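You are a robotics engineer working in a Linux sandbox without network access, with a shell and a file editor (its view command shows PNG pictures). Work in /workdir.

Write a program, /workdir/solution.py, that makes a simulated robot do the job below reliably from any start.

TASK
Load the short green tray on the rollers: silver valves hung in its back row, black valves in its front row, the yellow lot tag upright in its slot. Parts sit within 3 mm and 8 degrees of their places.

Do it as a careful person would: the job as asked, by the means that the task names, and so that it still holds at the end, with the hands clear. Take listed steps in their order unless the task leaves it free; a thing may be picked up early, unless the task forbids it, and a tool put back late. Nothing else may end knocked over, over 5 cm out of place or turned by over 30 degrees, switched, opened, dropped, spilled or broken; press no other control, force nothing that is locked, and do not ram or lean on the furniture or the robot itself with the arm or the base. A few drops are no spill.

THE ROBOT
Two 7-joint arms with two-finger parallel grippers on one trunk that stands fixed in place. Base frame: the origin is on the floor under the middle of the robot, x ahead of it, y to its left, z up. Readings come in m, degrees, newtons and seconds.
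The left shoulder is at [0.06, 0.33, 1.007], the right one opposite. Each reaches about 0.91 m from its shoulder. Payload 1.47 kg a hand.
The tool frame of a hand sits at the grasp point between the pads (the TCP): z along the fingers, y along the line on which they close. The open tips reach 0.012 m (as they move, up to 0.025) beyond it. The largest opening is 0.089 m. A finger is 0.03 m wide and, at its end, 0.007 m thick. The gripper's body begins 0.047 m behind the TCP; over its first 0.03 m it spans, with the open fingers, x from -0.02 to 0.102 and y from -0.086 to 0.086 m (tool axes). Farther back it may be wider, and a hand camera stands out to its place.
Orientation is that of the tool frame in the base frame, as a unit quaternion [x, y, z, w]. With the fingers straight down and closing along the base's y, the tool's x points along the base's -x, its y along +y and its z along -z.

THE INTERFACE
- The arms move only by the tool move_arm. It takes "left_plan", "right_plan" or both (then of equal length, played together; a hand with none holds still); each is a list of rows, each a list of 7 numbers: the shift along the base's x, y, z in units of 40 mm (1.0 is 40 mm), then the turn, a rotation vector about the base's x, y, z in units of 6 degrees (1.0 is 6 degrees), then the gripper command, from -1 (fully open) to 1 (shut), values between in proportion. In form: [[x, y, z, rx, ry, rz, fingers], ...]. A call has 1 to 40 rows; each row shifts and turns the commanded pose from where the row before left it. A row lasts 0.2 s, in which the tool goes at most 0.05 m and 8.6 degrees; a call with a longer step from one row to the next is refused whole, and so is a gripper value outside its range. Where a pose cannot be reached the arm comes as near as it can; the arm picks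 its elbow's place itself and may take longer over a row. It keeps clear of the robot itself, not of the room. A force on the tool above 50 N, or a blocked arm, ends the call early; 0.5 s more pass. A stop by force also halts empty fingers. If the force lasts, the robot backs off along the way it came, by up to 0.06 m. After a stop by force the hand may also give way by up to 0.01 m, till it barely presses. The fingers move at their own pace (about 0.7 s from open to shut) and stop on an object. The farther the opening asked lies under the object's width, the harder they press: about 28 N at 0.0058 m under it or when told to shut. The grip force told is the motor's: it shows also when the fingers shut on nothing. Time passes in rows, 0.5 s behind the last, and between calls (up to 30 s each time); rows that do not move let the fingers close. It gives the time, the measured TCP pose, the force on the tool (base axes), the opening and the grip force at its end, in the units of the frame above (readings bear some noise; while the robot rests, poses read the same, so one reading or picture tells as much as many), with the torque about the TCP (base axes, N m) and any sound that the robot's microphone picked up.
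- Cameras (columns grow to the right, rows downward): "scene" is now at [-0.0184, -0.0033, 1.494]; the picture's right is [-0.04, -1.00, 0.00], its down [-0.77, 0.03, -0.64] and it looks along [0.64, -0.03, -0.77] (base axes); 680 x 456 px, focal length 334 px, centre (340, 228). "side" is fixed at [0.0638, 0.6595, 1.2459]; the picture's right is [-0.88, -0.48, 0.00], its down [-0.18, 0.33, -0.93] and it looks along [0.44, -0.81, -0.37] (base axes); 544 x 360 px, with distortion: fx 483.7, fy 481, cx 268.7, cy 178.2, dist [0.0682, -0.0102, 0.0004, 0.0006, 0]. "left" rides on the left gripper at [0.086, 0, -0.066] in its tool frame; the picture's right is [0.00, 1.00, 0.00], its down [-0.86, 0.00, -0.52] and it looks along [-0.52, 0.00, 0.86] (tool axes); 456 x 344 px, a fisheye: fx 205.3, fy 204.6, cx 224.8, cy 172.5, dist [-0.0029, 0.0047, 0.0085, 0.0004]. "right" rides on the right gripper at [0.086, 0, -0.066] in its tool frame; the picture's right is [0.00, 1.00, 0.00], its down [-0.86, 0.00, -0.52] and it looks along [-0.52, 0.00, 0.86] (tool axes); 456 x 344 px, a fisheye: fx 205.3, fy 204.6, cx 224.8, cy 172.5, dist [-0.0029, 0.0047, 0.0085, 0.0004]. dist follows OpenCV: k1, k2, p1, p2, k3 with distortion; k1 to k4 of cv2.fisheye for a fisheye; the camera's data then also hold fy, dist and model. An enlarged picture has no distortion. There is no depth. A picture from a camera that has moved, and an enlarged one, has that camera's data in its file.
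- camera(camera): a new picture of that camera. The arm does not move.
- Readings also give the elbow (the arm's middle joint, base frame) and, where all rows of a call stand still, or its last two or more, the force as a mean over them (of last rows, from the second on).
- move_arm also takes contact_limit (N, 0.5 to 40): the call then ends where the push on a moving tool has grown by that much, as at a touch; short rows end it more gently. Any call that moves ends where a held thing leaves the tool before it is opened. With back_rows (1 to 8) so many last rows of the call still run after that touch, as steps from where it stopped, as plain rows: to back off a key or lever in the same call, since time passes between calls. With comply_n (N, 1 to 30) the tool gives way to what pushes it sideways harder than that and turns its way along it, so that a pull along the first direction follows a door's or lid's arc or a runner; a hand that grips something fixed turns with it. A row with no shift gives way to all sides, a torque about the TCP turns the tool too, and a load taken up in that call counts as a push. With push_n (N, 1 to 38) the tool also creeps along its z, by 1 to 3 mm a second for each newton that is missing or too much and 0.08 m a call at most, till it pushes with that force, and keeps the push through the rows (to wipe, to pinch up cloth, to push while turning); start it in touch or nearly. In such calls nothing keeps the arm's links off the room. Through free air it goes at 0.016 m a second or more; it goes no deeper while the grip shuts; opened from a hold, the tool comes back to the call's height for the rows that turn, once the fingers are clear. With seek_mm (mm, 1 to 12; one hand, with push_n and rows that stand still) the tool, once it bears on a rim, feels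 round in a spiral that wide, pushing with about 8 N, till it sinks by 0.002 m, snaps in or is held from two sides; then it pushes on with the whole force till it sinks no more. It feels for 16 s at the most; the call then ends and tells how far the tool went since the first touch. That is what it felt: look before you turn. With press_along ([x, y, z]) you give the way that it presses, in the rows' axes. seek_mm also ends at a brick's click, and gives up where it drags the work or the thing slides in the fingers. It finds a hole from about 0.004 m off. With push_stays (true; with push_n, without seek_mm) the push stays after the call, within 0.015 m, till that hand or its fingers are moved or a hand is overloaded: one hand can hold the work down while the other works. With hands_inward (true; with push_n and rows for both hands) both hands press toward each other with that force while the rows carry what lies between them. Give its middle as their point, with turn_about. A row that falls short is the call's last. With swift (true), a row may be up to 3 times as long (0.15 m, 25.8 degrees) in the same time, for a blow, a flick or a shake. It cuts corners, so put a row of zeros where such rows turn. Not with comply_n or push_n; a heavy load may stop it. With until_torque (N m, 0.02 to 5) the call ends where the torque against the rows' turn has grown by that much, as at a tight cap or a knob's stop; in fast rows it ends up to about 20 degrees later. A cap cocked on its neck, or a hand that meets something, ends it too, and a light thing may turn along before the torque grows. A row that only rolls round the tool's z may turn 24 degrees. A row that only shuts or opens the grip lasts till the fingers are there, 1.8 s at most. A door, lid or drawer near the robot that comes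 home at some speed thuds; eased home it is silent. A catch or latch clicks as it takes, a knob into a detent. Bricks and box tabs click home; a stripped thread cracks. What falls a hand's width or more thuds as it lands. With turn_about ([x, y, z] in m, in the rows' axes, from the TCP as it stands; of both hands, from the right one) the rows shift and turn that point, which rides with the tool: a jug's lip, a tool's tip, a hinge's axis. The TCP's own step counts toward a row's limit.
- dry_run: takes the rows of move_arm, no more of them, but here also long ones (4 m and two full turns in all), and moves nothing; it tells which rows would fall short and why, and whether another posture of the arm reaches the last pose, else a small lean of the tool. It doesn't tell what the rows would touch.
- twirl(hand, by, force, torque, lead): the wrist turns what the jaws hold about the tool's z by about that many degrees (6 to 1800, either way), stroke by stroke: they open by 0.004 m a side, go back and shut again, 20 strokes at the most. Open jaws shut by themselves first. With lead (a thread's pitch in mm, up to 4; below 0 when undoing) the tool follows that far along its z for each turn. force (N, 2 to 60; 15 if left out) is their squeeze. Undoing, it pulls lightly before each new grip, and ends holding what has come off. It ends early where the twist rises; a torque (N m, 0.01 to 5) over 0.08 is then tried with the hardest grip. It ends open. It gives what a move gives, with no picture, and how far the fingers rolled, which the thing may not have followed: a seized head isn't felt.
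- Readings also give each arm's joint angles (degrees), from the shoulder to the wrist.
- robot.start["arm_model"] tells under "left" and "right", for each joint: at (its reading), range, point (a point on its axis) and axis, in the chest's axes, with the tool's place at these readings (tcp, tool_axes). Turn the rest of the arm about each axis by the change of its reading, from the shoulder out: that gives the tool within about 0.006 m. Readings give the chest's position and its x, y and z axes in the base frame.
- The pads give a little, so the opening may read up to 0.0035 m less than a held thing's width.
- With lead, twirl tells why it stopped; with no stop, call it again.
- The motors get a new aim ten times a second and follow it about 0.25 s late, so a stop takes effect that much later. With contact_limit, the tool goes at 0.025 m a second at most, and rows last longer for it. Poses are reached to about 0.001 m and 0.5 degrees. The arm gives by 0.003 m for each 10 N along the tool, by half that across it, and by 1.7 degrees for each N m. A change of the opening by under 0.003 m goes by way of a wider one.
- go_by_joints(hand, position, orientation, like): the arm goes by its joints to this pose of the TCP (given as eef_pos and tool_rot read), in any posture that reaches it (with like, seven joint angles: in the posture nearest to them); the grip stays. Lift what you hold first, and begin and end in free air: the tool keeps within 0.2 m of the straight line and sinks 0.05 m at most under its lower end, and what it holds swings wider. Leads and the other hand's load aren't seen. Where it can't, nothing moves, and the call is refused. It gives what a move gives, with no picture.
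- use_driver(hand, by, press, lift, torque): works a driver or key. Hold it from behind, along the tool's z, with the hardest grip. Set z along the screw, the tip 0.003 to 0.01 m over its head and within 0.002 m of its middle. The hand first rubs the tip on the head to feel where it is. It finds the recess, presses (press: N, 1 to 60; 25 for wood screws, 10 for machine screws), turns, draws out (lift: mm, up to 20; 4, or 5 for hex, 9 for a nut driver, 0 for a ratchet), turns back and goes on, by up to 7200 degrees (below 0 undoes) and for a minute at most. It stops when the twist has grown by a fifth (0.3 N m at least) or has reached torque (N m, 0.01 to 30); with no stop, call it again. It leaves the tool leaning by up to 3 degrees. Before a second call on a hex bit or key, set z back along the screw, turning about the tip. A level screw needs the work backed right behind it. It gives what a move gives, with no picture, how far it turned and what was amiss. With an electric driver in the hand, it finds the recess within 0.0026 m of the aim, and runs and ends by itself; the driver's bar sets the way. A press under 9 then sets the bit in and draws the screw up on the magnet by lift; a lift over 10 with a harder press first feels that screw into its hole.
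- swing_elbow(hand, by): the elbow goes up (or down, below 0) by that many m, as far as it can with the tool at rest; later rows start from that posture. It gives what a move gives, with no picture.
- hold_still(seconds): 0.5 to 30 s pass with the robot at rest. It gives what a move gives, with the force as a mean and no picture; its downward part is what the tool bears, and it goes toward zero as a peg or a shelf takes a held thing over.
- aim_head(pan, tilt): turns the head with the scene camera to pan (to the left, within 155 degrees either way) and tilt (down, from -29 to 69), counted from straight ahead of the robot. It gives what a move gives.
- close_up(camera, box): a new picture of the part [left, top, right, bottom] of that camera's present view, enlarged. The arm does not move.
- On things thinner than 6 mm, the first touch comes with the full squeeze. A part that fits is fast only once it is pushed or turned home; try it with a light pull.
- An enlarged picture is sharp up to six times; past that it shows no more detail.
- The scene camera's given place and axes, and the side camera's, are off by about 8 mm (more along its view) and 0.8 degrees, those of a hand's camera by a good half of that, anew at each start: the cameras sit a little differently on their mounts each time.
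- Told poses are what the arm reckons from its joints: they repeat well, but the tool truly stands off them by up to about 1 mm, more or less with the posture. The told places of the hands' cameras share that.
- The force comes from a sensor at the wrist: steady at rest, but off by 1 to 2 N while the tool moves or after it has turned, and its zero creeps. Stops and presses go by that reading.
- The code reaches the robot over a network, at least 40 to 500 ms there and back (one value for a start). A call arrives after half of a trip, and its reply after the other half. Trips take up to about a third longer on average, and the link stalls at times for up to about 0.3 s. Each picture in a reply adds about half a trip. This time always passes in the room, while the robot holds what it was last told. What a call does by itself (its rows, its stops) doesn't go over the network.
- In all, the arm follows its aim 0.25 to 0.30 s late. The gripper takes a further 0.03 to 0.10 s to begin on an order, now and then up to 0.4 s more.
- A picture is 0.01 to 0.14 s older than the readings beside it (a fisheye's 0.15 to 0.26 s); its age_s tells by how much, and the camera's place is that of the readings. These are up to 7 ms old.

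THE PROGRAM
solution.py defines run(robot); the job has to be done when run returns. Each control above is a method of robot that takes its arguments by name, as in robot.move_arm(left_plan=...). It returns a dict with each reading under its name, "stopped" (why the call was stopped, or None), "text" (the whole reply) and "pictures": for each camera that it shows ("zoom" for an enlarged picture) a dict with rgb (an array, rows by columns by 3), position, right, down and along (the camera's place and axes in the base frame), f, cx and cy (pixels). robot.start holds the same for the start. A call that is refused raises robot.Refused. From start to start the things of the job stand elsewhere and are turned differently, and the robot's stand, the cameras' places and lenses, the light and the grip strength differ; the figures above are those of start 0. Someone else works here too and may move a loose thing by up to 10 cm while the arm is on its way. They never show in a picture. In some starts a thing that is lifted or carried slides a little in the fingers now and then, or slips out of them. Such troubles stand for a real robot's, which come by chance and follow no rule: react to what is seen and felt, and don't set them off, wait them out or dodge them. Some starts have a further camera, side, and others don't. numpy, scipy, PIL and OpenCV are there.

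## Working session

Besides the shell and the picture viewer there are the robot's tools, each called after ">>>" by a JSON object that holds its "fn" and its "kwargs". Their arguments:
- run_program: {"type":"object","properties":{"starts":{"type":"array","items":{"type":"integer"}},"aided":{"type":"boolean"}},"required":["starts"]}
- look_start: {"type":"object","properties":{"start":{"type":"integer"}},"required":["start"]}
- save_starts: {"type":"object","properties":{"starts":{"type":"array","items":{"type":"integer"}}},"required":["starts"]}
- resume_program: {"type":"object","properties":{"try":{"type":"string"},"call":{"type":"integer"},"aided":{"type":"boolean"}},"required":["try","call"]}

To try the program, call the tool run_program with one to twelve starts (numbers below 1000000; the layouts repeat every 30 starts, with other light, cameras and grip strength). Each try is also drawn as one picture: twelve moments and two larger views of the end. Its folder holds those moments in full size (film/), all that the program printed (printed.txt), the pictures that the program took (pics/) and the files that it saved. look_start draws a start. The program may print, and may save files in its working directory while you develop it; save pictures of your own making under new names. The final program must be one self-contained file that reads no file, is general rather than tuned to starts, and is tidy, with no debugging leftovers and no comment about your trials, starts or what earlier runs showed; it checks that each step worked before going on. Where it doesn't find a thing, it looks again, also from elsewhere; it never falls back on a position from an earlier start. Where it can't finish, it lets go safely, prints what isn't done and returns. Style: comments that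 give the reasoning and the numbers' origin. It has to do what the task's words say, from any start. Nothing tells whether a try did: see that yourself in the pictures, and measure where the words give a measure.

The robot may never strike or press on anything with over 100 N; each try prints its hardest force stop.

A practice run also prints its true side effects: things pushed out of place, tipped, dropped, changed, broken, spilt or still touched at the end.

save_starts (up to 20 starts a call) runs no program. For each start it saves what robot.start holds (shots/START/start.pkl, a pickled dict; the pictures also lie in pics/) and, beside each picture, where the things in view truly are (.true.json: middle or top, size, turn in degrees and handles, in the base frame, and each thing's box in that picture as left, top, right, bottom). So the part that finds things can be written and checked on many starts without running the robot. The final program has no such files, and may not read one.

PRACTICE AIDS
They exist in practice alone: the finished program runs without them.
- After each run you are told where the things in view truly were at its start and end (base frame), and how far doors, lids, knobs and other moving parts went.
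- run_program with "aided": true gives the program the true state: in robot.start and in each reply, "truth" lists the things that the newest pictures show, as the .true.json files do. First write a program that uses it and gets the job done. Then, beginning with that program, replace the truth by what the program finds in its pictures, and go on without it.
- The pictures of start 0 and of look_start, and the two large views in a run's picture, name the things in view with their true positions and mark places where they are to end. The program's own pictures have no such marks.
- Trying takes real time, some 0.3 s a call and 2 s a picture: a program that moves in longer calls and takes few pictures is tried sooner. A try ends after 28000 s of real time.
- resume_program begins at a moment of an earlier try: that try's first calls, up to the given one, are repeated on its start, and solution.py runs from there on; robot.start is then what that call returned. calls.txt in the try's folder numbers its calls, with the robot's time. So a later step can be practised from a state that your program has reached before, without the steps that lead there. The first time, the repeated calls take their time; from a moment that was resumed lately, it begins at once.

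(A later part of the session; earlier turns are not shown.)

>>> {"fn": "run_program", "kwargs": {"starts": [0], "aided": true}}

```text
start 0: the program ran to its end; ended at 23 s after 16 calls; force stops 0; side effects: none; picture: runs/002_start0/film.png
truly, at the start (base frame, m): silver inlet valve middle [0.482, 0.277, 0.834], turned -180.0 degrees; black exhaust valve middle [0.482, 0.225, 0.834], turned -180.0 degrees; black exhaust valve middle [0.482, 0.173, 0.834], turned -180.0 degrees; silver inlet valve middle [0.482, 0.121, 0.834], turned -180.0 degrees; silver inlet valve middle [0.547, 0.199, 0.834], turned -180.0 degrees; black exhaust valve middle [0.547, 0.147, 0.834], turned -180.0 degrees; black exhaust valve middle [0.482, -0.299, 0.834], turned -180.0 degrees; silver inlet valve middle [0.482, -0.351, 0.834], turned -180.0 degrees; silver inlet valve middle [0.482, -0.403, 0.834], turned -180.0 degrees; black exhaust valve middle [0.547, -0.325, 0.834], turned -180.0 degrees; black exhaust valve middle [0.547, -0.377, 0.834], turned -180.0 degrees; silver inlet valve middle [0.547, -0.429, 0.834], turned -180.0 degrees; yellow lot tag middle [0.6, -0.375, 0.822], turned -90.0 degrees; short green tray middle [0.537, -0.087, 0.835], turned -90.0 degrees; red reject valve middle [0.547, 0.251, 0.834], turned -180.0 degrees; valve carrier middle [0.53, 0.201, 0.798], turned -90.0 degrees
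truly, at the end (base frame, m): silver inlet valve middle [0.482, 0.277, 0.834], turned -180.0 degrees; black exhaust valve middle [0.482, 0.225, 0.834], turned -180.0 degrees; black exhaust valve middle [0.482, 0.173, 0.834], turned -180.0 degrees; silver inlet valve middle [0.482, 0.121, 0.834], turned -180.0 degrees; silver inlet valve middle [0.547, 0.199, 0.834], turned -180.0 degrees; black exhaust valve middle [0.547, 0.147, 0.834], turned -180.0 degrees; black exhaust valve middle [0.482, -0.299, 0.834], turned -180.0 degrees; silver inlet valve middle [0.482, -0.351, 0.834], turned -180.0 degrees; silver inlet valve middle [0.482, -0.403, 0.834], turned -180.0 degrees; black exhaust valve middle [0.547, -0.325, 0.834], turned -180.0 degrees; black exhaust valve middle [0.547, -0.377, 0.834], turned -180.0 degrees; silver inlet valve middle [0.547, -0.429, 0.834], turned -180.0 degrees; yellow lot tag middle [0.6, -0.375, 0.822], turned -90.0 degrees; red reject valve middle [0.547, 0.251, 0.834], turned -180.0 degrees; red reject valve middle [0.482, -0.455, 0.834], turned -180.0 degrees; valve carrier middle [0.53, 0.201, 0.798], turned -90.0 degrees
truly, parts that move: eighth track roller turns from 0 (shut) to 360 (open) degrees: -0 at the start, -0 to -0 on the way, -0 at the end; eleventh track roller turns from 0 (shut) to 360 (open) degrees: -0 at the start, -0 to -0 on the way, -0 at the end
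ot: [0.001, 1.0, 0.001, 0.003]
left_contact_force: [-0.1, 0.0, 0.2]
left_moment: [0.02, -0.03, 0.0]
left_finger_gap: 0.0888
left_gripper_force: 0.0
left_joint angles: [42.8, 8.9, -29.5, 110.3, 4.8, 61.7, -168.8]
left_elbow: [0.1439, 0.2869, 1.2891]
right_eef_pos: [0.3004, -0.4988, 1.1397]
right_tool_rot: [0.0, 1.0, 0.001, 0.0]
right_contact_force: [0.1, 0.1, 0.1]
right_moment: [-0.01, 0.01, 0.0]
right_finger_gap: 0.0888
right_gripper_force: 0.0
right_joint angles: [57.4, -64.7, -38.0, 113.7, -39.4, 118.8, -162.6]
right_elbow: [-0.0461, -0.5562, 1.1689]
left joints allow a turn about the tool's z of: [0.0, -360.0]
chest position: [0.0001, 0.0001, 1.007]
chest axes: [[1.0, 0.0, 0.0], [0.0, 1.0, 0.0], [0.0, 0.0, 1.0]]
head pan, tilt: [-2.2, 50.1]
[] dict_keys(['stopped', 'text', 'time', 'left_eef_pos', 'left_tool_rot', 'left_contact_force', 'left_moment', 'left_finger_gap', 'left_gripper_force', 'left_joint angles', 'left_elbow', 'right_eef_pos', 'right_tool_rot', 'right_contact_force', 'right_moment', 'right_finger_gap', 'right_gripper_force', 'right_joint angles', 'right_elbow', "left joints allow a turn about the tool's z of", 'chest position', 'chest axes', 'head pan, tilt', 'truth', 'pictures'])
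time: 21.4
left_eef_pos: [0.5506, 0.2013, 0.9502]
left_tool_rot: [0.0, 1.0, 0.001, 0.001]
left_contact_force: [-0.1, 0.0, -0.1]
left_moment: [0.01, -0.02, 0.0]
left_finger_gap: 0.0888
left_gripper_force: 0.1
left_joint angles: [42.7, 9.0, -29.5, 110.2, 4.9, 61.9, -168.9]
left_elbow: [0.1439, 0.2869, 1.2891]
right_eef_pos: [0.5486, -0.3757, 0.9698]
right_tool_rot: [0.0, 1.0, 0.0, 0.0]
right_contact_force: [0.0, 0.2, 0.0]
right_moment: [-0.03, 0.0, 0.0]
right_finger_gap: 0.0888
right_gripper_force: 0.1
right_joint angles: [101.2, -49.9, -82.2, 108.0, -49.6, 84.2, -150.0]
right_elbow: [0.1539, -0.5349, 1.2011]
right joints allow a turn about the tool's z of: [350.0, -30.0]
chest position: [0.0002, 0.0001, 1.007]
chest axes: [[1.0, 0.0, -0.0001], [0.0, 1.0, 0.0], [0.0001, 0.0, 1.0]]
head pan, tilt: [-2.2, 50.1]
[] dict_keys(['stopped', 'text', 'time', 'left_eef_pos', 'left_tool_rot', 'left_contact_force', 'left_moment', 'left_finger_gap', 'left_gripper_force', 'left_joint angles', 'left_elbow', 'right_eef_pos', 'right_tool_rot', 'right_contact_force', 'right_moment', 'right_finger_gap', 'right_gripper_force', 'right_joint angles', 'right_elbow', "right joints allow a turn about the tool's z of", 'chest position', 'chest axes', 'head pan, tilt', 'truth', 'pictures'])
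```

```bash
cd /workdir; ls -R runs/002_start0; cat runs/002_start0/calls.txt | cut -c1-200; head -c 1500 runs/002_start0/printed.txt; grep -a "position'" runs/002_start0/printed.txt; grep -a -i -B1 -A3 "enlarg" runs/002_start0/printed.txt | head -30
```

```text
runs/002_start0:
calls.txt
film
film.png
pics
printed.txt
solution.py

runs/002_start0/film:
00_0s.png
01_0s.png
02_6s.png
03_6s.png
04_6s.png
05_12s.png
06_12s.png
07_17s.png
08_17s.png
09_17s.png
10_23s.png
11_23s.png

runs/002_start0/pics:
000_left.json
000_left.png
000_right.json
000_right.png
000_scene.json
000_scene.png
000_side.json
000_side.png
004_zoom.json
004_zoom.png
005_zoom.json
005_zoom.png
006_zoom.json
006_zoom.png
007_zoom.json
007_zoom.png
010_left.json
010_left.png
011_zoom.json
011_zoom.png
014_left.json
014_left.png
016_zoom.json
016_zoom.png
018_right.json
018_right.png
019_zoom.json
019_zoom.png
1 2.6 s move_arm
2 5.7 s move_arm
3 6.0 s close_up
4 6.5 s close_up
5 7.0 s close_up
6 7.5 s close_up
7 12.2 s move_arm
8 12.5 s camera
9 13.0 s close_up
10 15.7 s move_arm
11 17.0 s move_arm
12 17.3 s camera
13 17.8 s close_up
14 21.4 s move_arm
15 21.8 s camera
16 22.2 s close_up
/workdir/runs/002_start0 ['.link', 'solution.py', 'printed.txt', 'pics']
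['silver inlet valve', 'black exhaust valve', 'black exhaust valve', 'silver inlet valve', 'silver inlet valve', 'black exhaust valve', 'black exhaust valve', 'silver inlet valve', 'silver inlet valve', 'black exhaust valve', 'black exhaust valve', 'silver inlet valve', 'yellow lot tag', 'short green tray', 'red reject valve', 'valve carrier']
time: 2.6
left_eef_pos: [0.3495, 0.4002, 1.1197]
left_tool_rot: [0.001, 1.0, -0.002, 0.001]
left_contact_force: [-0.2, -0.3, -0.1]
left_moment: [0.03, -0.02, 0.0]
left_finger_gap: 0.0888
left_gripper_force: 0.0
left_joint angles: [39.7, -43.8, -32.0, 120.8, -21.5, 97.6, -167.7]
left_elbow: [-0.0531, 0.461, 1.249]
right_eef_pos: [0.3207, -0.225, 1.1442]
right_tool_rot: [0.0, 1.0, 0.001, 0.0]
right_contact_force: [0.0, 0.1, 0.0]
right_moment: [-0.02, 0.0, -0.01]
right_finger_gap: 0.0888
right_gripper_force: 0.0
right_joint angles: [63.6, -41.0, -24.1, 118.3, -15.7, 99.7, -137.7]
right_elbow: [0.0101, -0.4789, 1.26]
left joints allow a turn about the tool's z of: [70.0, -360.0]
chest position: [0.0001, -0.0, 1.007]
chest axes: [[1.0, 0.0, 0.0], [0.0, 1.0, 0.0001], [0.0, -0.0001, 1.0]]
head pan, tilt: [-2.2, 50.1]
[] dict_keys(['stopped', 'text', 'time', 'left_eef_pos', 'left_tool_rot', 'left_contact_force', 'left_moment', 'left_finger_gap', 'left_gripper_force', 'left_joint angles', 'left_elbow', 'right_eef_pos', 'right_tool_rot', 'right_contact_force', 'right_moment'[] dict_keys(['stopped', 'text', 'time', 'left_eef_pos', 'left_tool_rot', 'left_contact_force', 'left_moment', 'left_finger_gap', 'left_gripper_force', 'left_joint angles', 'left_elbow', 'right_eef_pos', 'right_tool_rot', 'right_contact_force', 'right_moment', 'right_finger_gap', 'right_gripper_force', 'right_joint angles', 'right_elbow', "left joints allow a turn about the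 tool's z of", 'chest position', 'chest axes', 'head pan, tilt', 'truth', 'pictures'])
[] dict_keys(['stopped', 'text', 'time', 'left_eef_pos', 'left_tool_rot', 'left_contact_force', 'left_moment', 'left_finger_gap', 'left_gripper_force', 'left_joint angles', 'left_elbow', 'right_eef_pos', 'right_tool_rot', 'right_contact_force', 'right_moment', 'right_finger_gap', 'right_gripper_force', 'right_joint angles', 'right_elbow', "right joints allow a turn about the tool's z of", 'chest position', 'chest axes', 'head pan, tilt', 'truth', 'pictures'])
{'position': array([-0.0184, -0.0033,  1.494 ]), 'right': array([-0.0387, -0.9993,  0.    ]), 'down': array([-0.7665,  0.0297, -0.6416]), 'along': array([ 0.6411, -0.0248, -0.7671]), 'f': 1170.7, 'cx': 252.3, 'cy': 624.4, 'age_s': 0.034, 'rgb': (456, 680, 3)}
[] dict_keys(['stopped', 'text', 'time', 'left_eef_pos', 'left_tool_rot', 'left_contact_force', 'left_moment', 'left_finger_gap', 'left_gripper_force', 'left_joint angles', 'left_elbow', 'right_eef_pos', 'right_tool_rot', 'right_contact_force', 'right_moment', 'right_finger_gap', 'right_gripper_force', 'right_joint angles', 'right_elbow', "left joints allow a turn about the tool's z of", 'chest position', 'chest axes', 'head pan, tilt', 'truth', 'pictures'])
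{'position': array([ 0.4843, -0.0858,  1.0656]), 'right': array([ 0.0021,  1.    , -0.001 ]), 'down': array([ 0.8566, -0.0012,  0.516 ]), 'along': array([ 0.516 , -0.0019, -0.8566]), 'f': 285.3, 'cx': 227.3, 'cy': 366.0, 'age_s': 0.174, 'rgb': (456, 456, 3)}
[] dict_keys(['stopped', 'text', 'time', 'left_eef_pos', 'left_tool_rot', 'left_contact_force', 'left_moment', 'left_finger_gap', 'left_gripper_force', 'left_joint angles', 'left_elbow', 'right_eef_pos', 'right_tool_rot', 'right_contact_force', 'right_moment', 'right_finger_gap', 'right_gripper_force', 'right_joint angles', 'right_elbow', "left joints allow a turn about the tool's z of", 'chest position', 'chest axes', 'head pan, tilt', 'truth', 'pictures'])
[] dict_keys(['stopped', 'text', 'time', 'left_eef_pos', 'left_tool_rot', 'left_contact_force', 'left_moment', 'left_finger_gap', 'left_gripper_force', 'left_joint angles', 'left_elbow', 'right_eef_pos', 'right_tool_rot', 'right_contact_force', 'right_moment', 'right_finger_gap', 'right_gripper_force', 'right_joint angles', 'right_elbow', "left joints allow a turn about the tool's z of", 'chest position', 'chest axes', 'head pan, tilt', 'truth', 'pictures'])
[] dict_keys(['stopped', 'text', 'time', 'left_eef_pos', 'left_tool_rot', 'left_contact_force', 'left_moment', 'left_finger_gap', 'left_gripper_force', 'left_joint angles', 'left_elbow', 'right_eef_pos', 'right_tool_rot', 'right_contact_force', 'right_moment', 'right_finger_gap', 'right_gripper_force', 'right_joint angles', 'right_elbow', "right joints allow a turn about the tool's z of", 'chest position', 'chest axes', 'head pan, tilt', 'truth', 'pictures'])
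```

View /workdir/runs/002_start0/film.png

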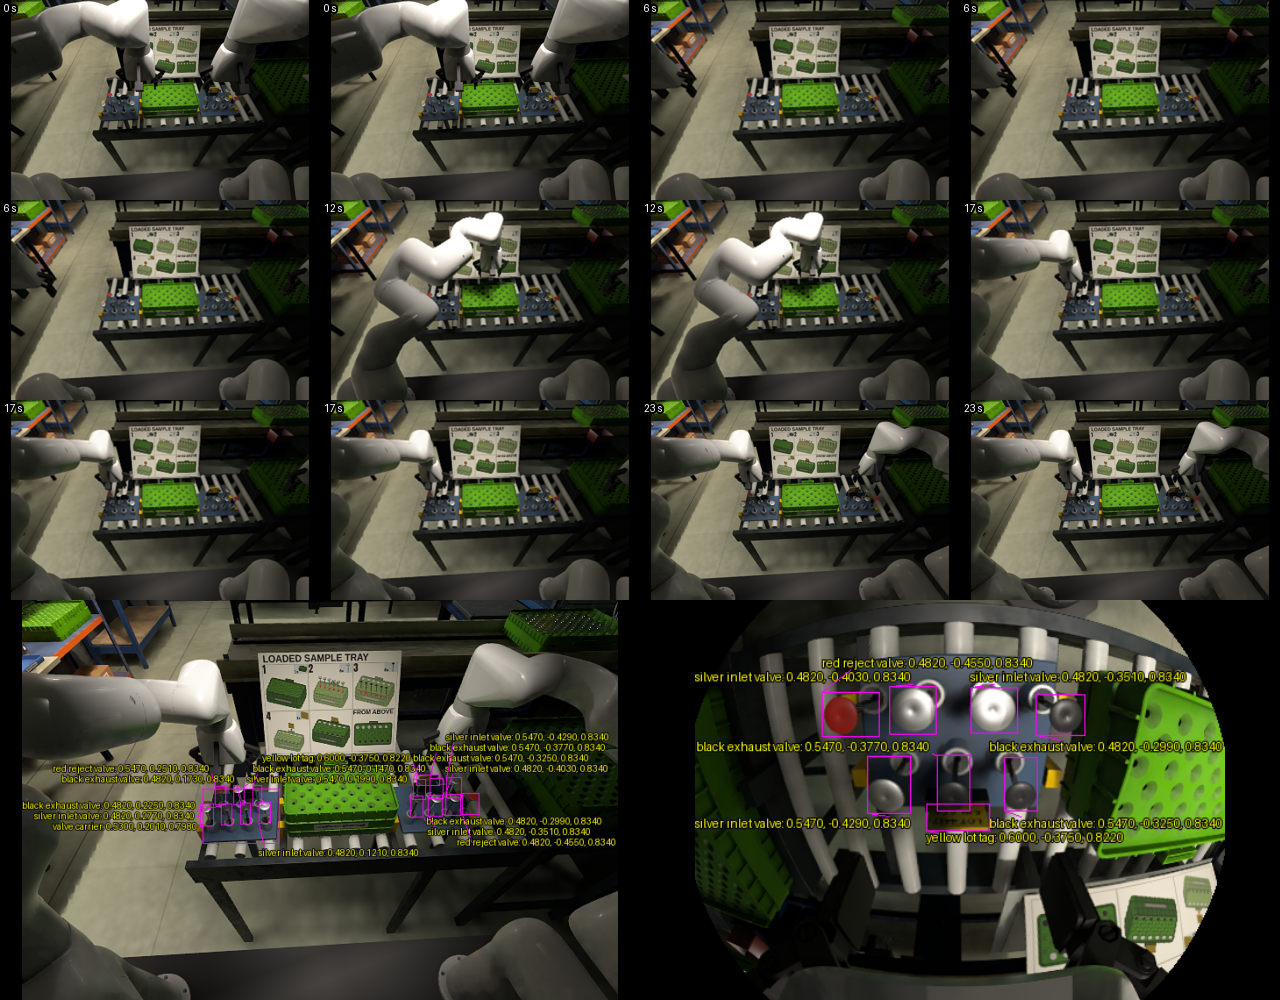

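```bash
cd /workdir; cat > tmp/m.py <<'EOF'
import sys, cv2, numpy as np
# usage: m.py out cols scale files...
out, cols, sc = sys.argv[1], int(sys.argv[2]), float(sys.argv[3])
ims=[cv2.imread(f) for f in sys.argv[4:]]
ims=[cv2.resize(i,None,fx=sc,fy=sc,interpolation=cv2.INTER_CUBIC if sc>=1 else cv2.INTER_AREA) for i in ims]
for i,f in zip(ims,sys.argv[4:]): cv2.putText(i,f.split('/')[-1][:-4],(3,12),0,0.45,(0,255,255),1)
H=max(i.shape[0] for i in ims); W=max(i.shape[1] for i in ims)
rows=(len(ims)+cols-1)//cols
M=np.zeros((rows*H,cols*W,3),np.uint8)
for k,i in enumerate(ims): M[k//cols*H:k//cols*H+i.shape[0],k%cols*W:k%cols*W+i.shape[1]]=i
cv2.imwrite(out,M)
EOF
P=runs/002_start0/pics; python3 tmp/m.py tmp/a.png 2 1 $P/004_zoom.png $P/005_zoom.png $P/006_zoom.png $P/007_zoom.png; python3 tmp/m.py tmp/b.png 3 1 $P/010_left.png $P/014_left.png $P/018_right.png $P/011_zoom.png $P/016_zoom.png $P/019_zoom.png
```

```text
(no output)
```

View /workdir/tmp/a.png

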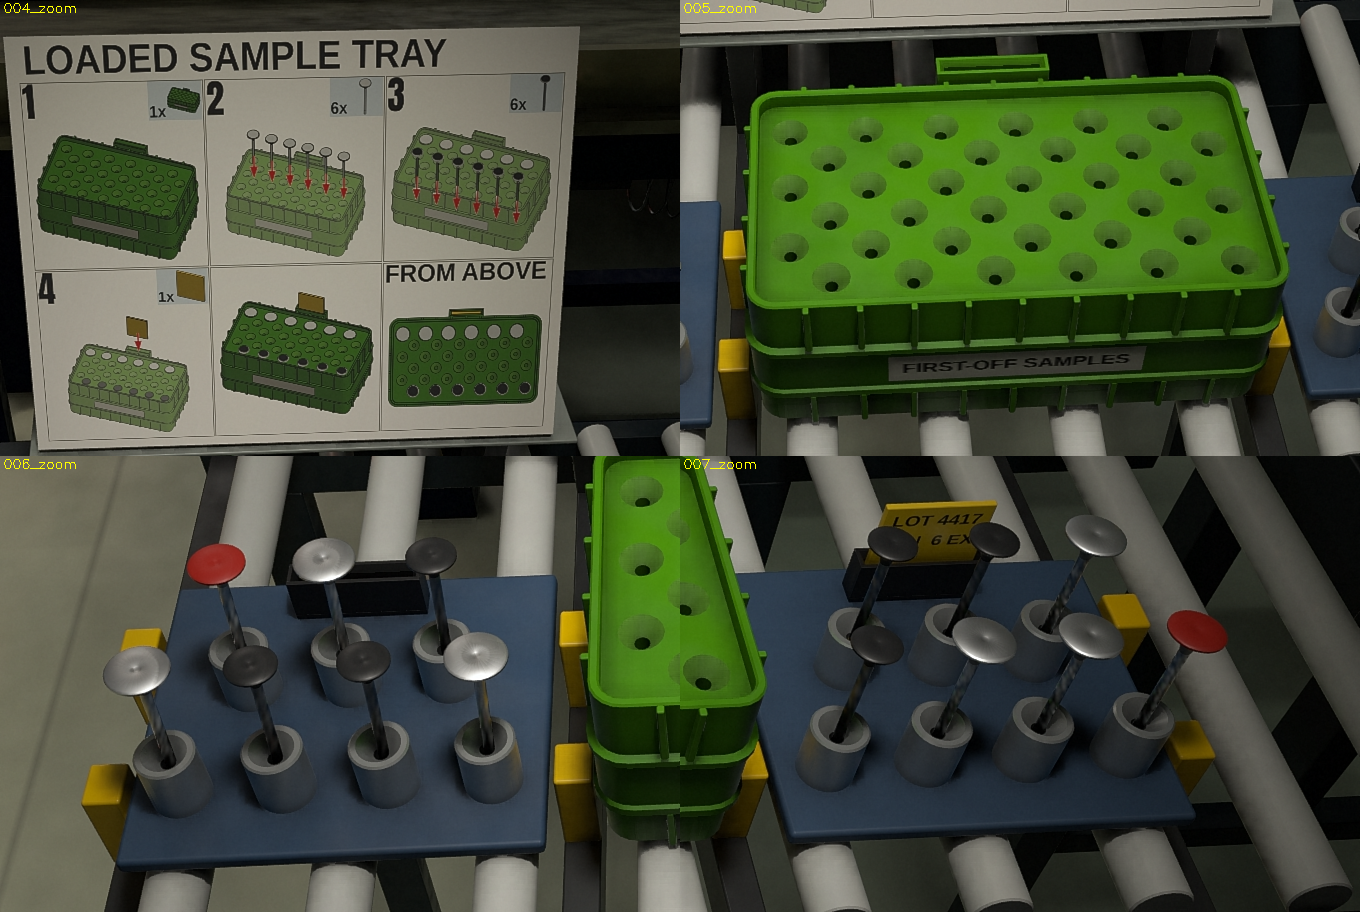

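View /workdir/tmp/b.png

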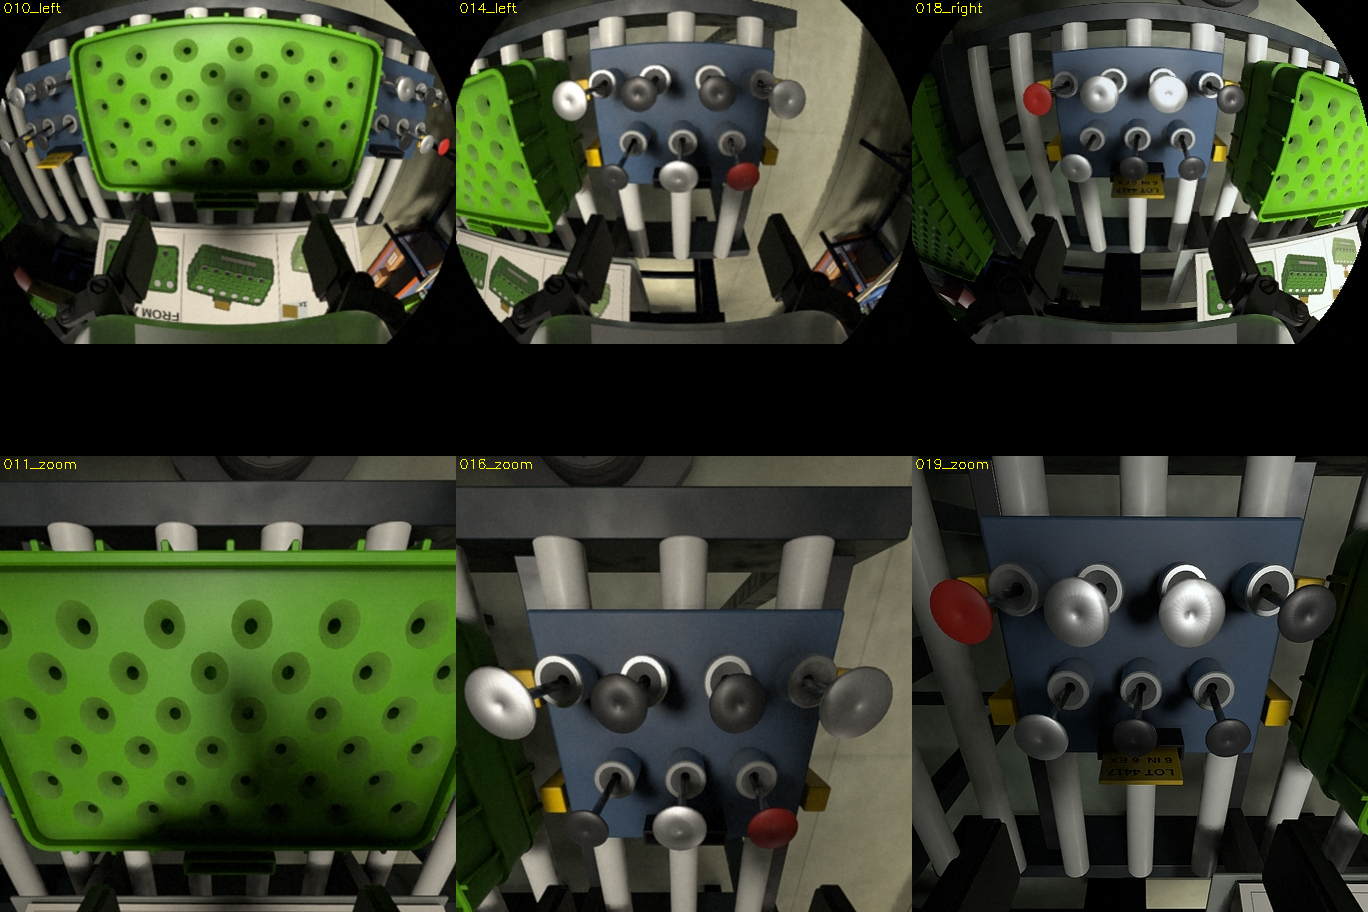

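```bash
cd /workdir; cat > tmp/devlib.py <<'EOF'
import numpy as np, pickle, os
from scipy.spatial.transform import Rotation as Rot
DOWN = Rot.from_quat([0,1,0,0])
def ori(yaw=0, pitch=0, roll=0):
    return Rot.from_euler('z', yaw, degrees=True)*Rot.from_euler('y', pitch, degrees=True)*Rot.from_euler('x', roll, degrees=True)*DOWN
class Dev:
    def __init__(s, robot):
        s.r=robot; s.st=robot.start; s.log=[]; s.g={'left':-1,'right':-1}
    def brief(s, hand, tag=''):
        st=s.st
        print(tag, 't',st['time'], st[hand+'_eef_pos'], np.round((Rot.from_quat(st[hand+'_tool_rot'])*DOWN.inv()).as_rotvec(degrees=True),1), 'F',st[hand+'_contact_force'],'M',st[hand+'_moment'],'gap',st[hand+'_finger_gap'],st[hand+'_gripper_force'],'j',st[hand+'_joint angles'], st['stopped'] or '', {k:v for k,v in st.items() if 'sound' in k or 'hear' in k})
    def goto(s, hand, p, R, g=None, step=0.04, **kw):
        if g is not None: s.g[hand]=g
        st=s.st
        p0 = np.array(st[hand+'_eef_pos']); R0 = Rot.from_quat(st[hand+'_tool_rot'])
        d = np.array(p)-p0; w = np.degrees((R*R0.inv()).as_rotvec())
        n = int(max(1, np.ceil(np.linalg.norm(d)/step), np.ceil(np.linalg.norm(w)/7)))
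        rows = [list(d/n/0.04)+list(w/n/6)+[s.g[hand]] for _ in range(n)]
        s.st = s.r.move_arm(**{hand+'_plan': rows}, **kw)
        s.brief(hand)
    def grip(s, hand, g):
        s.g[hand]=g
        s.st=s.r.move_arm(**{hand+'_plan': [[0]*6+[g]]}); s.brief(hand,'grip')
    def pic(s, cam, box=None, tag=''):
        r = s.r.camera(camera=cam) if box is None else s.r.close_up(camera=cam, box=box)
        p = r['pictures'][cam if box is None else 'zoom']
        s.log.append(dict(cam=cam, box=box, tag=tag, pic=p, st={k:v for k,v in s.st.items() if k!='pictures'}, r={k:v for k,v in r.items() if k!='pictures'}))
        pickle.dump(s.log, open('log.pkl','wb'))
        return p
EOF
cat tmp/devlib.py > solution.py; cat >> solution.py <<'EOF'
def run(robot):
    d=Dev(robot)
    d.goto('right',[0.32,-0.45,1.14],ori(-20))
    c=np.array([0.527,-0.087,1.10])
    for yaw,pitch,dx,dy,dz in [(0,0,0,0,0),(0,15,0,0,0),(0,0,-0.03,0.08,-0.04),(0,0,-0.03,-0.08,-0.04),(45,0,0,0,0),(90,0,0,0,0),(90,20,0,-0.02,0),(90,-15,0,-0.06,-0.02),(-30,0,0,0,0)]:
        R=ori(yaw,pitch)
        cam=c+[dx,dy,dz]
        d.goto('left',cam-R.apply([0.086,0,-0.066]),R)
        d.pic('left',tag='tray')
    R=ori(0)
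    d.goto('left',[0.59,-0.087,0.96],R)
    d.pic('left',tag='tray')
    d.pic('left',[185,40,265,120],tag='holes')
    R=ori(90)
    d.goto('left',[0.625,-0.087,1.0],R)
    d.pic('left',[185,120,265,200],tag='slot')
    d.goto('left',[0.625,-0.02,0.97],R)
    d.pic('left',[165,40,285,160],tag='slot')
    d.goto('left',[0.55,0.0,1.02],ori(0))
    d.goto('left',[0.482,0.119,0.96],ori(0),g=0.0)
    d.pic('left',[165,100,285,260],tag='pre')
    d.goto('left',[0.482,0.119,0.895],ori(0),step=0.01,contact_limit=5)
    d.pic('left',[165,130,285,290],tag='around')
    d.pic('side',[150,180,270,300],tag='around')
    d.grip('left',1)
    d.pic('left',[165,130,285,290],tag='gripped')
    d.pic('side',[150,180,270,300],tag='gripped')
    d.goto('left',[0.482,0.119,1.02],ori(0),step=0.015)
    d.pic('left',[165,130,285,290],tag='lifted')
    d.pic('side',[120,80,280,240],tag='lifted')
    print([t for t in d.log[-1]['r']['truth'] if t['centre'][2]>0.87])
EOF
```

```text
(no output)
```

>>> {"fn": "run_program", "kwargs": {"starts": [0], "aided": true}}

```text
start 0: the program ran to its end; ended at 50 s after 38 calls; force stops 0; side effects: first inlet is still touched; picture: runs/003_start0/film.png
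truly, at the start (base frame, m): silver inlet valve middle [0.482, 0.277, 0.834], turned -180.0 degrees; black exhaust valve middle [0.482, 0.225, 0.834], turned -180.0 degrees; black exhaust valve middle [0.482, 0.173, 0.834], turned -180.0 degrees; silver inlet valve middle [0.482, 0.121, 0.834], turned -180.0 degrees; silver inlet valve middle [0.547, 0.199, 0.834], turned -180.0 degrees; black exhaust valve middle [0.547, 0.147, 0.834], turned -180.0 degrees; black exhaust valve middle [0.482, -0.299, 0.834], turned -180.0 degrees; silver inlet valve middle [0.482, -0.351, 0.834], turned -180.0 degrees; silver inlet valve middle [0.482, -0.403, 0.834], turned -180.0 degrees; black exhaust valve middle [0.547, -0.325, 0.834], turned -180.0 degrees; black exhaust valve middle [0.547, -0.377, 0.834], turned -180.0 degrees; silver inlet valve middle [0.547, -0.429, 0.834], turned -180.0 degrees; yellow lot tag middle [0.6, -0.375, 0.822], turned -90.0 degrees; short green tray middle [0.537, -0.087, 0.835], turned -90.0 degrees; red reject valve middle [0.547, 0.251, 0.834], turned -180.0 degrees; valve carrier middle [0.53, 0.201, 0.798], turned -90.0 degrees
truly, at the end (base frame, m): silver inlet valve middle [0.482, 0.277, 0.834], turned -180.0 degrees; black exhaust valve middle [0.482, 0.225, 0.834], turned -180.0 degrees; black exhaust valve middle [0.482, 0.173, 0.834], turned -180.0 degrees; silver inlet valve middle [0.483, 0.122, 0.959], turned -180.0 degrees; silver inlet valve middle [0.547, 0.199, 0.834], turned -180.0 degrees; black exhaust valve middle [0.547, 0.147, 0.834], turned -180.0 degrees; black exhaust valve middle [0.482, -0.299, 0.834], turned -180.0 degrees; silver inlet valve middle [0.482, -0.351, 0.834], turned -180.0 degrees; silver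 inlet valve middle [0.482, -0.403, 0.834], turned -180.0 degrees; black exhaust valve middle [0.547, -0.325, 0.834], turned -180.0 degrees; black exhaust valve middle [0.547, -0.377, 0.834], turned -180.0 degrees; silver inlet valve middle [0.547, -0.429, 0.834], turned -180.0 degrees; yellow lot tag middle [0.6, -0.375, 0.822], turned -90.0 degrees; red reject valve middle [0.547, 0.251, 0.834], turned -180.0 degrees; valve carrier middle [0.53, 0.201, 0.798], turned -90.0 degrees; short green tray middle [0.537, -0.087, 0.835], turned -90.0 degrees
truly, parts that move: eighth track roller turns from 0 (shut) to 360 (open) degrees: -0 at the start, -0 to -0 on the way, -0 at the end; seventh track roller turns from 0 (shut) to 360 (open) degrees: -0 at the start, -0 to -0 on the way, -0 at the end; ninth track roller turns from 0 (shut) to 360 (open) degrees: -0 at the start, -0 to -0 on the way, -0 at the end; tenth track roller turns from 0 (shut) to 360 (open) degrees: -0 at the start, -0 to -0 on the way, -0 at the end
t 8.4 [0.5824, -0.008, 0.9937] [-0.1  0.1 -0.1] F [-0.2, 0.1, 0.3] M [-0.02, -0.02, -0.01] gap 0.0888 0.1 j [34.4, 30.9, -2.2, 70.3, 1.3, 78.9, -147.9]  {}
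 t 10.6 [0.5826, -0.1078, 0.9937] [-0.1 -0.1  0.2] F [-0.1, 0.1, -0.1] M [-0.01, -0.01, 0.0] gap 0.0888 0.0 j [40.0, 57.4, -0.1, 25.5, 0.0, 97.0, -139.8]  {}
 t 13.4 [0.5877, -0.0253, 1.0343] [ 0.  0. 45.] F [0.2, 0.0, -0.2] M [-0.02, 0.04, 0.0] gap 0.0888 0.0 j [37.5, 36.3, -6.4, 55.2, 3.8, 88.6, -102.7]  {}
 t 16.2 [0.526, -0.0014, 1.0347] [-0.1 -0.  90.1] F [-0.2, 0.1, 0.0] M [-0.04, -0.03, -0.02] gap 0.0888 0.1 j [44.8, 19.2, -11.8, 81.6, 4.0, 79.5, -57.0]  {}
 t 18.3 [0.5278, -0.0483, 1.0087] [-15.3  15.7  88.7] F [0.1, 0.4, -0.2] M [-0.08, 0.02, -0.02] gap 0.0888 0.0 j [40.3, 16.2, -7.9, 93.8, 21.5, 61.2, -66.4]  {}
 t 20.8 [0.5268, -0.0468, 1.0387] [ 11.5 -11.7  89.6] F [0.0, 0.2, -0.1] M [-0.06, 0.02, -0.02] gap 0.0888 0.0 j [50.6, 39.8, -14.3, 48.9, -2.6, 101.4, -51.3]  {}
 t 24.4 [0.568, -0.0944, 1.034] [ 5.2 -5.3 19.8] F [-0.2, 0.2, 0.0] M [-0.04, -0.03, -0.01] gap 0.0888 0.0 j [43.3, 54.3, -2.2, 24.2, -5.7, 102.2, -119.3]  {}
 t 26.8 [0.5894, -0.0866, 0.9607] [-0.1  0.3  0.1] F [-0.2, 0.1, 0.1] M [-0.02, -0.04, 0.0] gap 0.0888 0.1 j [38.2, 46.8, -0.2, 49.7, 0.4, 83.7, -141.9]  {}
 t 30.1 [0.6068, -0.0862, 0.9791] [-0.1  0.  45.5] F [-0.4, 0.2, 0.0] M [-0.04, -0.07, -0.02] gap 0.0888 0.1 j [38.5, 58.7, -5.3, 25.6, 4.7, 95.7, -98.3]  {}
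 t 32.8 [0.6251, -0.0191, 0.9704] [ 0.   0.  89.9] F [-0.2, 0.0, 0.0] M [-0.04, -0.03, -0.02] gap 0.0888 0.1 j [36.5, 43.5, -9.1, 54.2, 6.2, 82.8, -61.0]  {}
 t 37.0 [0.5497, 0.0004, 1.0193] [-0.1 -0.1 -0.3] F [-0.2, 0.1, -0.2] M [-0.01, -0.04, 0.0] gap 0.0888 0.0 j [28.6, 23.1, 7.1, 78.1, -2.9, 78.8, -144.8]  {}
 t 38.7 [0.4816, 0.1185, 0.9606] [-0.1 -0.2  0.1] F [-0.4, 0.0, -0.1] M [-0.01, -0.07, 0.0] gap 0.0449 0.1 j [21.7, 0.7, 4.9, 117.3, 0.0, 61.8, -153.3]  {}
 t 42.8 [0.4822, 0.1192, 0.8945] [0.  0.3 0.1] F [0.0, 0.1, 0.2] M [-0.01, 0.0, 0.0] gap 0.0446 0.1 j [21.5, 5.6, 5.1, 122.7, -0.4, 52.0, -153.1]  {}
grip t 45.1 [0.4822, 0.1192, 0.8949] [0.  0.3 0.1] F [0.0, -0.1, 0.5] M [0.0, 0.0, 0.0] gap 0.0297 28.1 j [21.5, 5.6, 5.1, 122.7, -0.4, 52.1, -153.1]  {}
 t 48.9 [0.4828, 0.1193, 1.02] [0.3 0.1 0. ] F [0.1, 0.1, -0.5] M [-0.01, 0.02, 0.0] gap 0.0297 27.6 j [21.1, -0.9, 5.5, 109.2, -0.2, 72.0, -153.3]  {}
[{'name': 'silver inlet valve', 'centre': [0.483, 0.122, 0.959], 'size': [0.03, 0.03, 0.096], 'yaw': -180.0, 'tilt': 3, 'foot_top_z': [0.91, 1.008]}]
```

```bash
cd /workdir; R=$(ls -d runs/* | tail -1); echo $R; ls $R $R/pics | tr '\n' ' '; cut -c1-230 $R/printed.txt
```

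```text
runs/003_start0
runs/003_start0: calls.txt film film.png log.pkl pics printed.txt solution.py  runs/003_start0/pics: 000_left.json 000_left.png 000_right.json 000_right.png 000_scene.json 000_scene.png 000_side.json 000_side.png 003_left.json 003_left.png 006_left.json 006_left.png 008_left.json 008_left.png 010_left.json 010_left.png 013_left.json 013_left.png 015_left.json 015_left.png 017_left.json 017_left.png 020_left.json 020_left.png 023_left.json 023_left.png 025_left.json 025_left.png 026_zoom.json 026_zoom.png 029_zoom.json 029_zoom.png 031_zoom.json 031_zoom.png 035_zoom.json 035_zoom.png 038_zoom.json 038_zoom.png 039_zoom.json 039_zoom.png 041_zoom.json 041_zoom.png 042_zoom.json 042_zoom.png 045_zoom.json 045_zoom.png 046_zoom.json 046_zoom.png  t 2.0 [0.3195, -0.4504, 1.1404] [  0.2   0.  -20. ] F [-0.2, 0.2, 0.2] M [-0.04, -0.02, 0.0] gap 0.0888 0.0 j [48.8, -54.1, -36.2, 116.5, -30.2, 108.7, -145.1]  {}
 t 4.5 [0.585, -0.0712, 1.0412] [ 0.   0.  -0.1] F [0.0, -0.2, 0.2] M [0.03, 0.01, 0.01] gap 0.0888 0.1 j [37.9, 55.0, -2.4, 21.5, 2.1, 103.6, -143.1]  {}
 t 6.3 [0.5845, -0.0702, 1.0406] [ 0.1  0.2 -0.1] F [-0.2, 0.1, 0.4] M [-0.01, -0.02, 0.0] gap 0.0888 0.0 j [37.8, 54.9, -2.4, 21.6, 2.1, 103.7, -143.1]  {}
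 t 8.4 [0.5824, -0.008, 0.9937] [-0.1  0.1 -0.1] F [-0.2, 0.1, 0.3] M [-0.02, -0.02, -0.01] gap 0.0888 0.1 j [34.4, 30.9, -2.2, 70.3, 1.3, 78.9, -147.9]  {}
 t 10.6 [0.5826, -0.1078, 0.9937] [-0.1 -0.1  0.2] F [-0.1, 0.1, -0.1] M [-0.01, -0.01, 0.0] gap 0.0888 0.0 j [40.0, 57.4, -0.1, 25.5, 0.0, 97.0, -139.8]  {}
 t 13.4 [0.5877, -0.0253, 1.0343] [ 0.  0. 45.] F [0.2, 0.0, -0.2] M [-0.02, 0.04, 0.0] gap 0.0888 0.0 j [37.5, 36.3, -6.4, 55.2, 3.8, 88.6, -102.7]  {}
 t 16.2 [0.526, -0.0014, 1.0347] [-0.1 -0.  90.1] F [-0.2, 0.1, 0.0] M [-0.04, -0.03, -0.02] gap 0.0888 0.1 j [44.8, 19.2, -11.8, 81.6, 4.0, 79.5, -57.0]  {}
 t 18.3 [0.5278, -0.0483, 1.0087] [-15.3  15.7  88.7] F [0.1, 0.4, -0.2] M [-0.08, 0.02, -0.02] gap 0.0888 0.0 j [40.3, 16.2, -7.9, 93.8, 21.5, 61.2, -66.4]  {}
 t 20.8 [0.5268, -0.0468, 1.0387] [ 11.5 -11.7  89.6] F [0.0, 0.2, -0.1] M [-0.06, 0.02, -0.02] gap 0.0888 0.0 j [50.6, 39.8, -14.3, 48.9, -2.6, 101.4, -51.3]  {}
 t 24.4 [0.568, -0.0944, 1.034] [ 5.2 -5.3 19.8] F [-0.2, 0.2, 0.0] M [-0.04, -0.03, -0.01] gap 0.0888 0.0 j [43.3, 54.3, -2.2, 24.2, -5.7, 102.2, -119.3]  {}
 t 26.8 [0.5894, -0.0866, 0.9607] [-0.1  0.3  0.1] F [-0.2, 0.1, 0.1] M [-0.02, -0.04, 0.0] gap 0.0888 0.1 j [38.2, 46.8, -0.2, 49.7, 0.4, 83.7, -141.9]  {}
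 t 30.1 [0.6068, -0.0862, 0.9791] [-0.1  0.  45.5] F [-0.4, 0.2, 0.0] M [-0.04, -0.07, -0.02] gap 0.0888 0.1 j [38.5, 58.7, -5.3, 25.6, 4.7, 95.7, -98.3]  {}
 t 32.8 [0.6251, -0.0191, 0.9704] [ 0.   0.  89.9] F [-0.2, 0.0, 0.0] M [-0.04, -0.03, -0.02] gap 0.0888 0.1 j [36.5, 43.5, -9.1, 54.2, 6.2, 82.8, -61.0]  {}
 t 37.0 [0.5497, 0.0004, 1.0193] [-0.1 -0.1 -0.3] F [-0.2, 0.1, -0.2] M [-0.01, -0.04, 0.0] gap 0.0888 0.0 j [28.6, 23.1, 7.1, 78.1, -2.9, 78.8, -144.8]  {}
 t 38.7 [0.4816, 0.1185, 0.9606] [-0.1 -0.2  0.1] F [-0.4, 0.0, -0.1] M [-0.01, -0.07, 0.0] gap 0.0449 0.1 j [21.7, 0.7, 4.9, 117.3, 0.0, 61.8, -153.3]  {}
 t 42.8 [0.4822, 0.1192, 0.8945] [0.  0.3 0.1] F [0.0, 0.1, 0.2] M [-0.01, 0.0, 0.0] gap 0.0446 0.1 j [21.5, 5.6, 5.1, 122.7, -0.4, 52.0, -153.1]  {}
grip t 45.1 [0.4822, 0.1192, 0.8949] [0.  0.3 0.1] F [0.0, -0.1, 0.5] M [0.0, 0.0, 0.0] gap 0.0297 28.1 j [21.5, 5.6, 5.1, 122.7, -0.4, 52.1, -153.1]  {}
 t 48.9 [0.4828, 0.1193, 1.02] [0.3 0.1 0. ] F [0.1, 0.1, -0.5] M [-0.01, 0.02, 0.0] gap 0.0297 27.6 j [21.1, -0.9, 5.5, 109.2, -0.2, 72.0, -153.3]  {}
[{'name': 'silver inlet valve', 'centre': [0.483, 0.122, 0.959], 'size': [0.03, 0.03, 0.096], 'yaw': -180.0, 'tilt': 3, 'foot_top_z': [0.91, 1.008]}]
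```

```bash
cd /workdir; P=runs/003_start0/pics; python3 tmp/m.py tmp/a.png 3 1 $P/026_zoom.png $P/031_zoom.png $P/035_zoom.png $P/038_zoom.png $P/041_zoom.png $P/045_zoom.png;  python3 tmp/m.py tmp/b.png 3 0.85 $P/039_zoom.png $P/042_zoom.png $P/046_zoom.png $P/003_left.png $P/015_left.png $P/017_left.png
```

```text
(no output)
```

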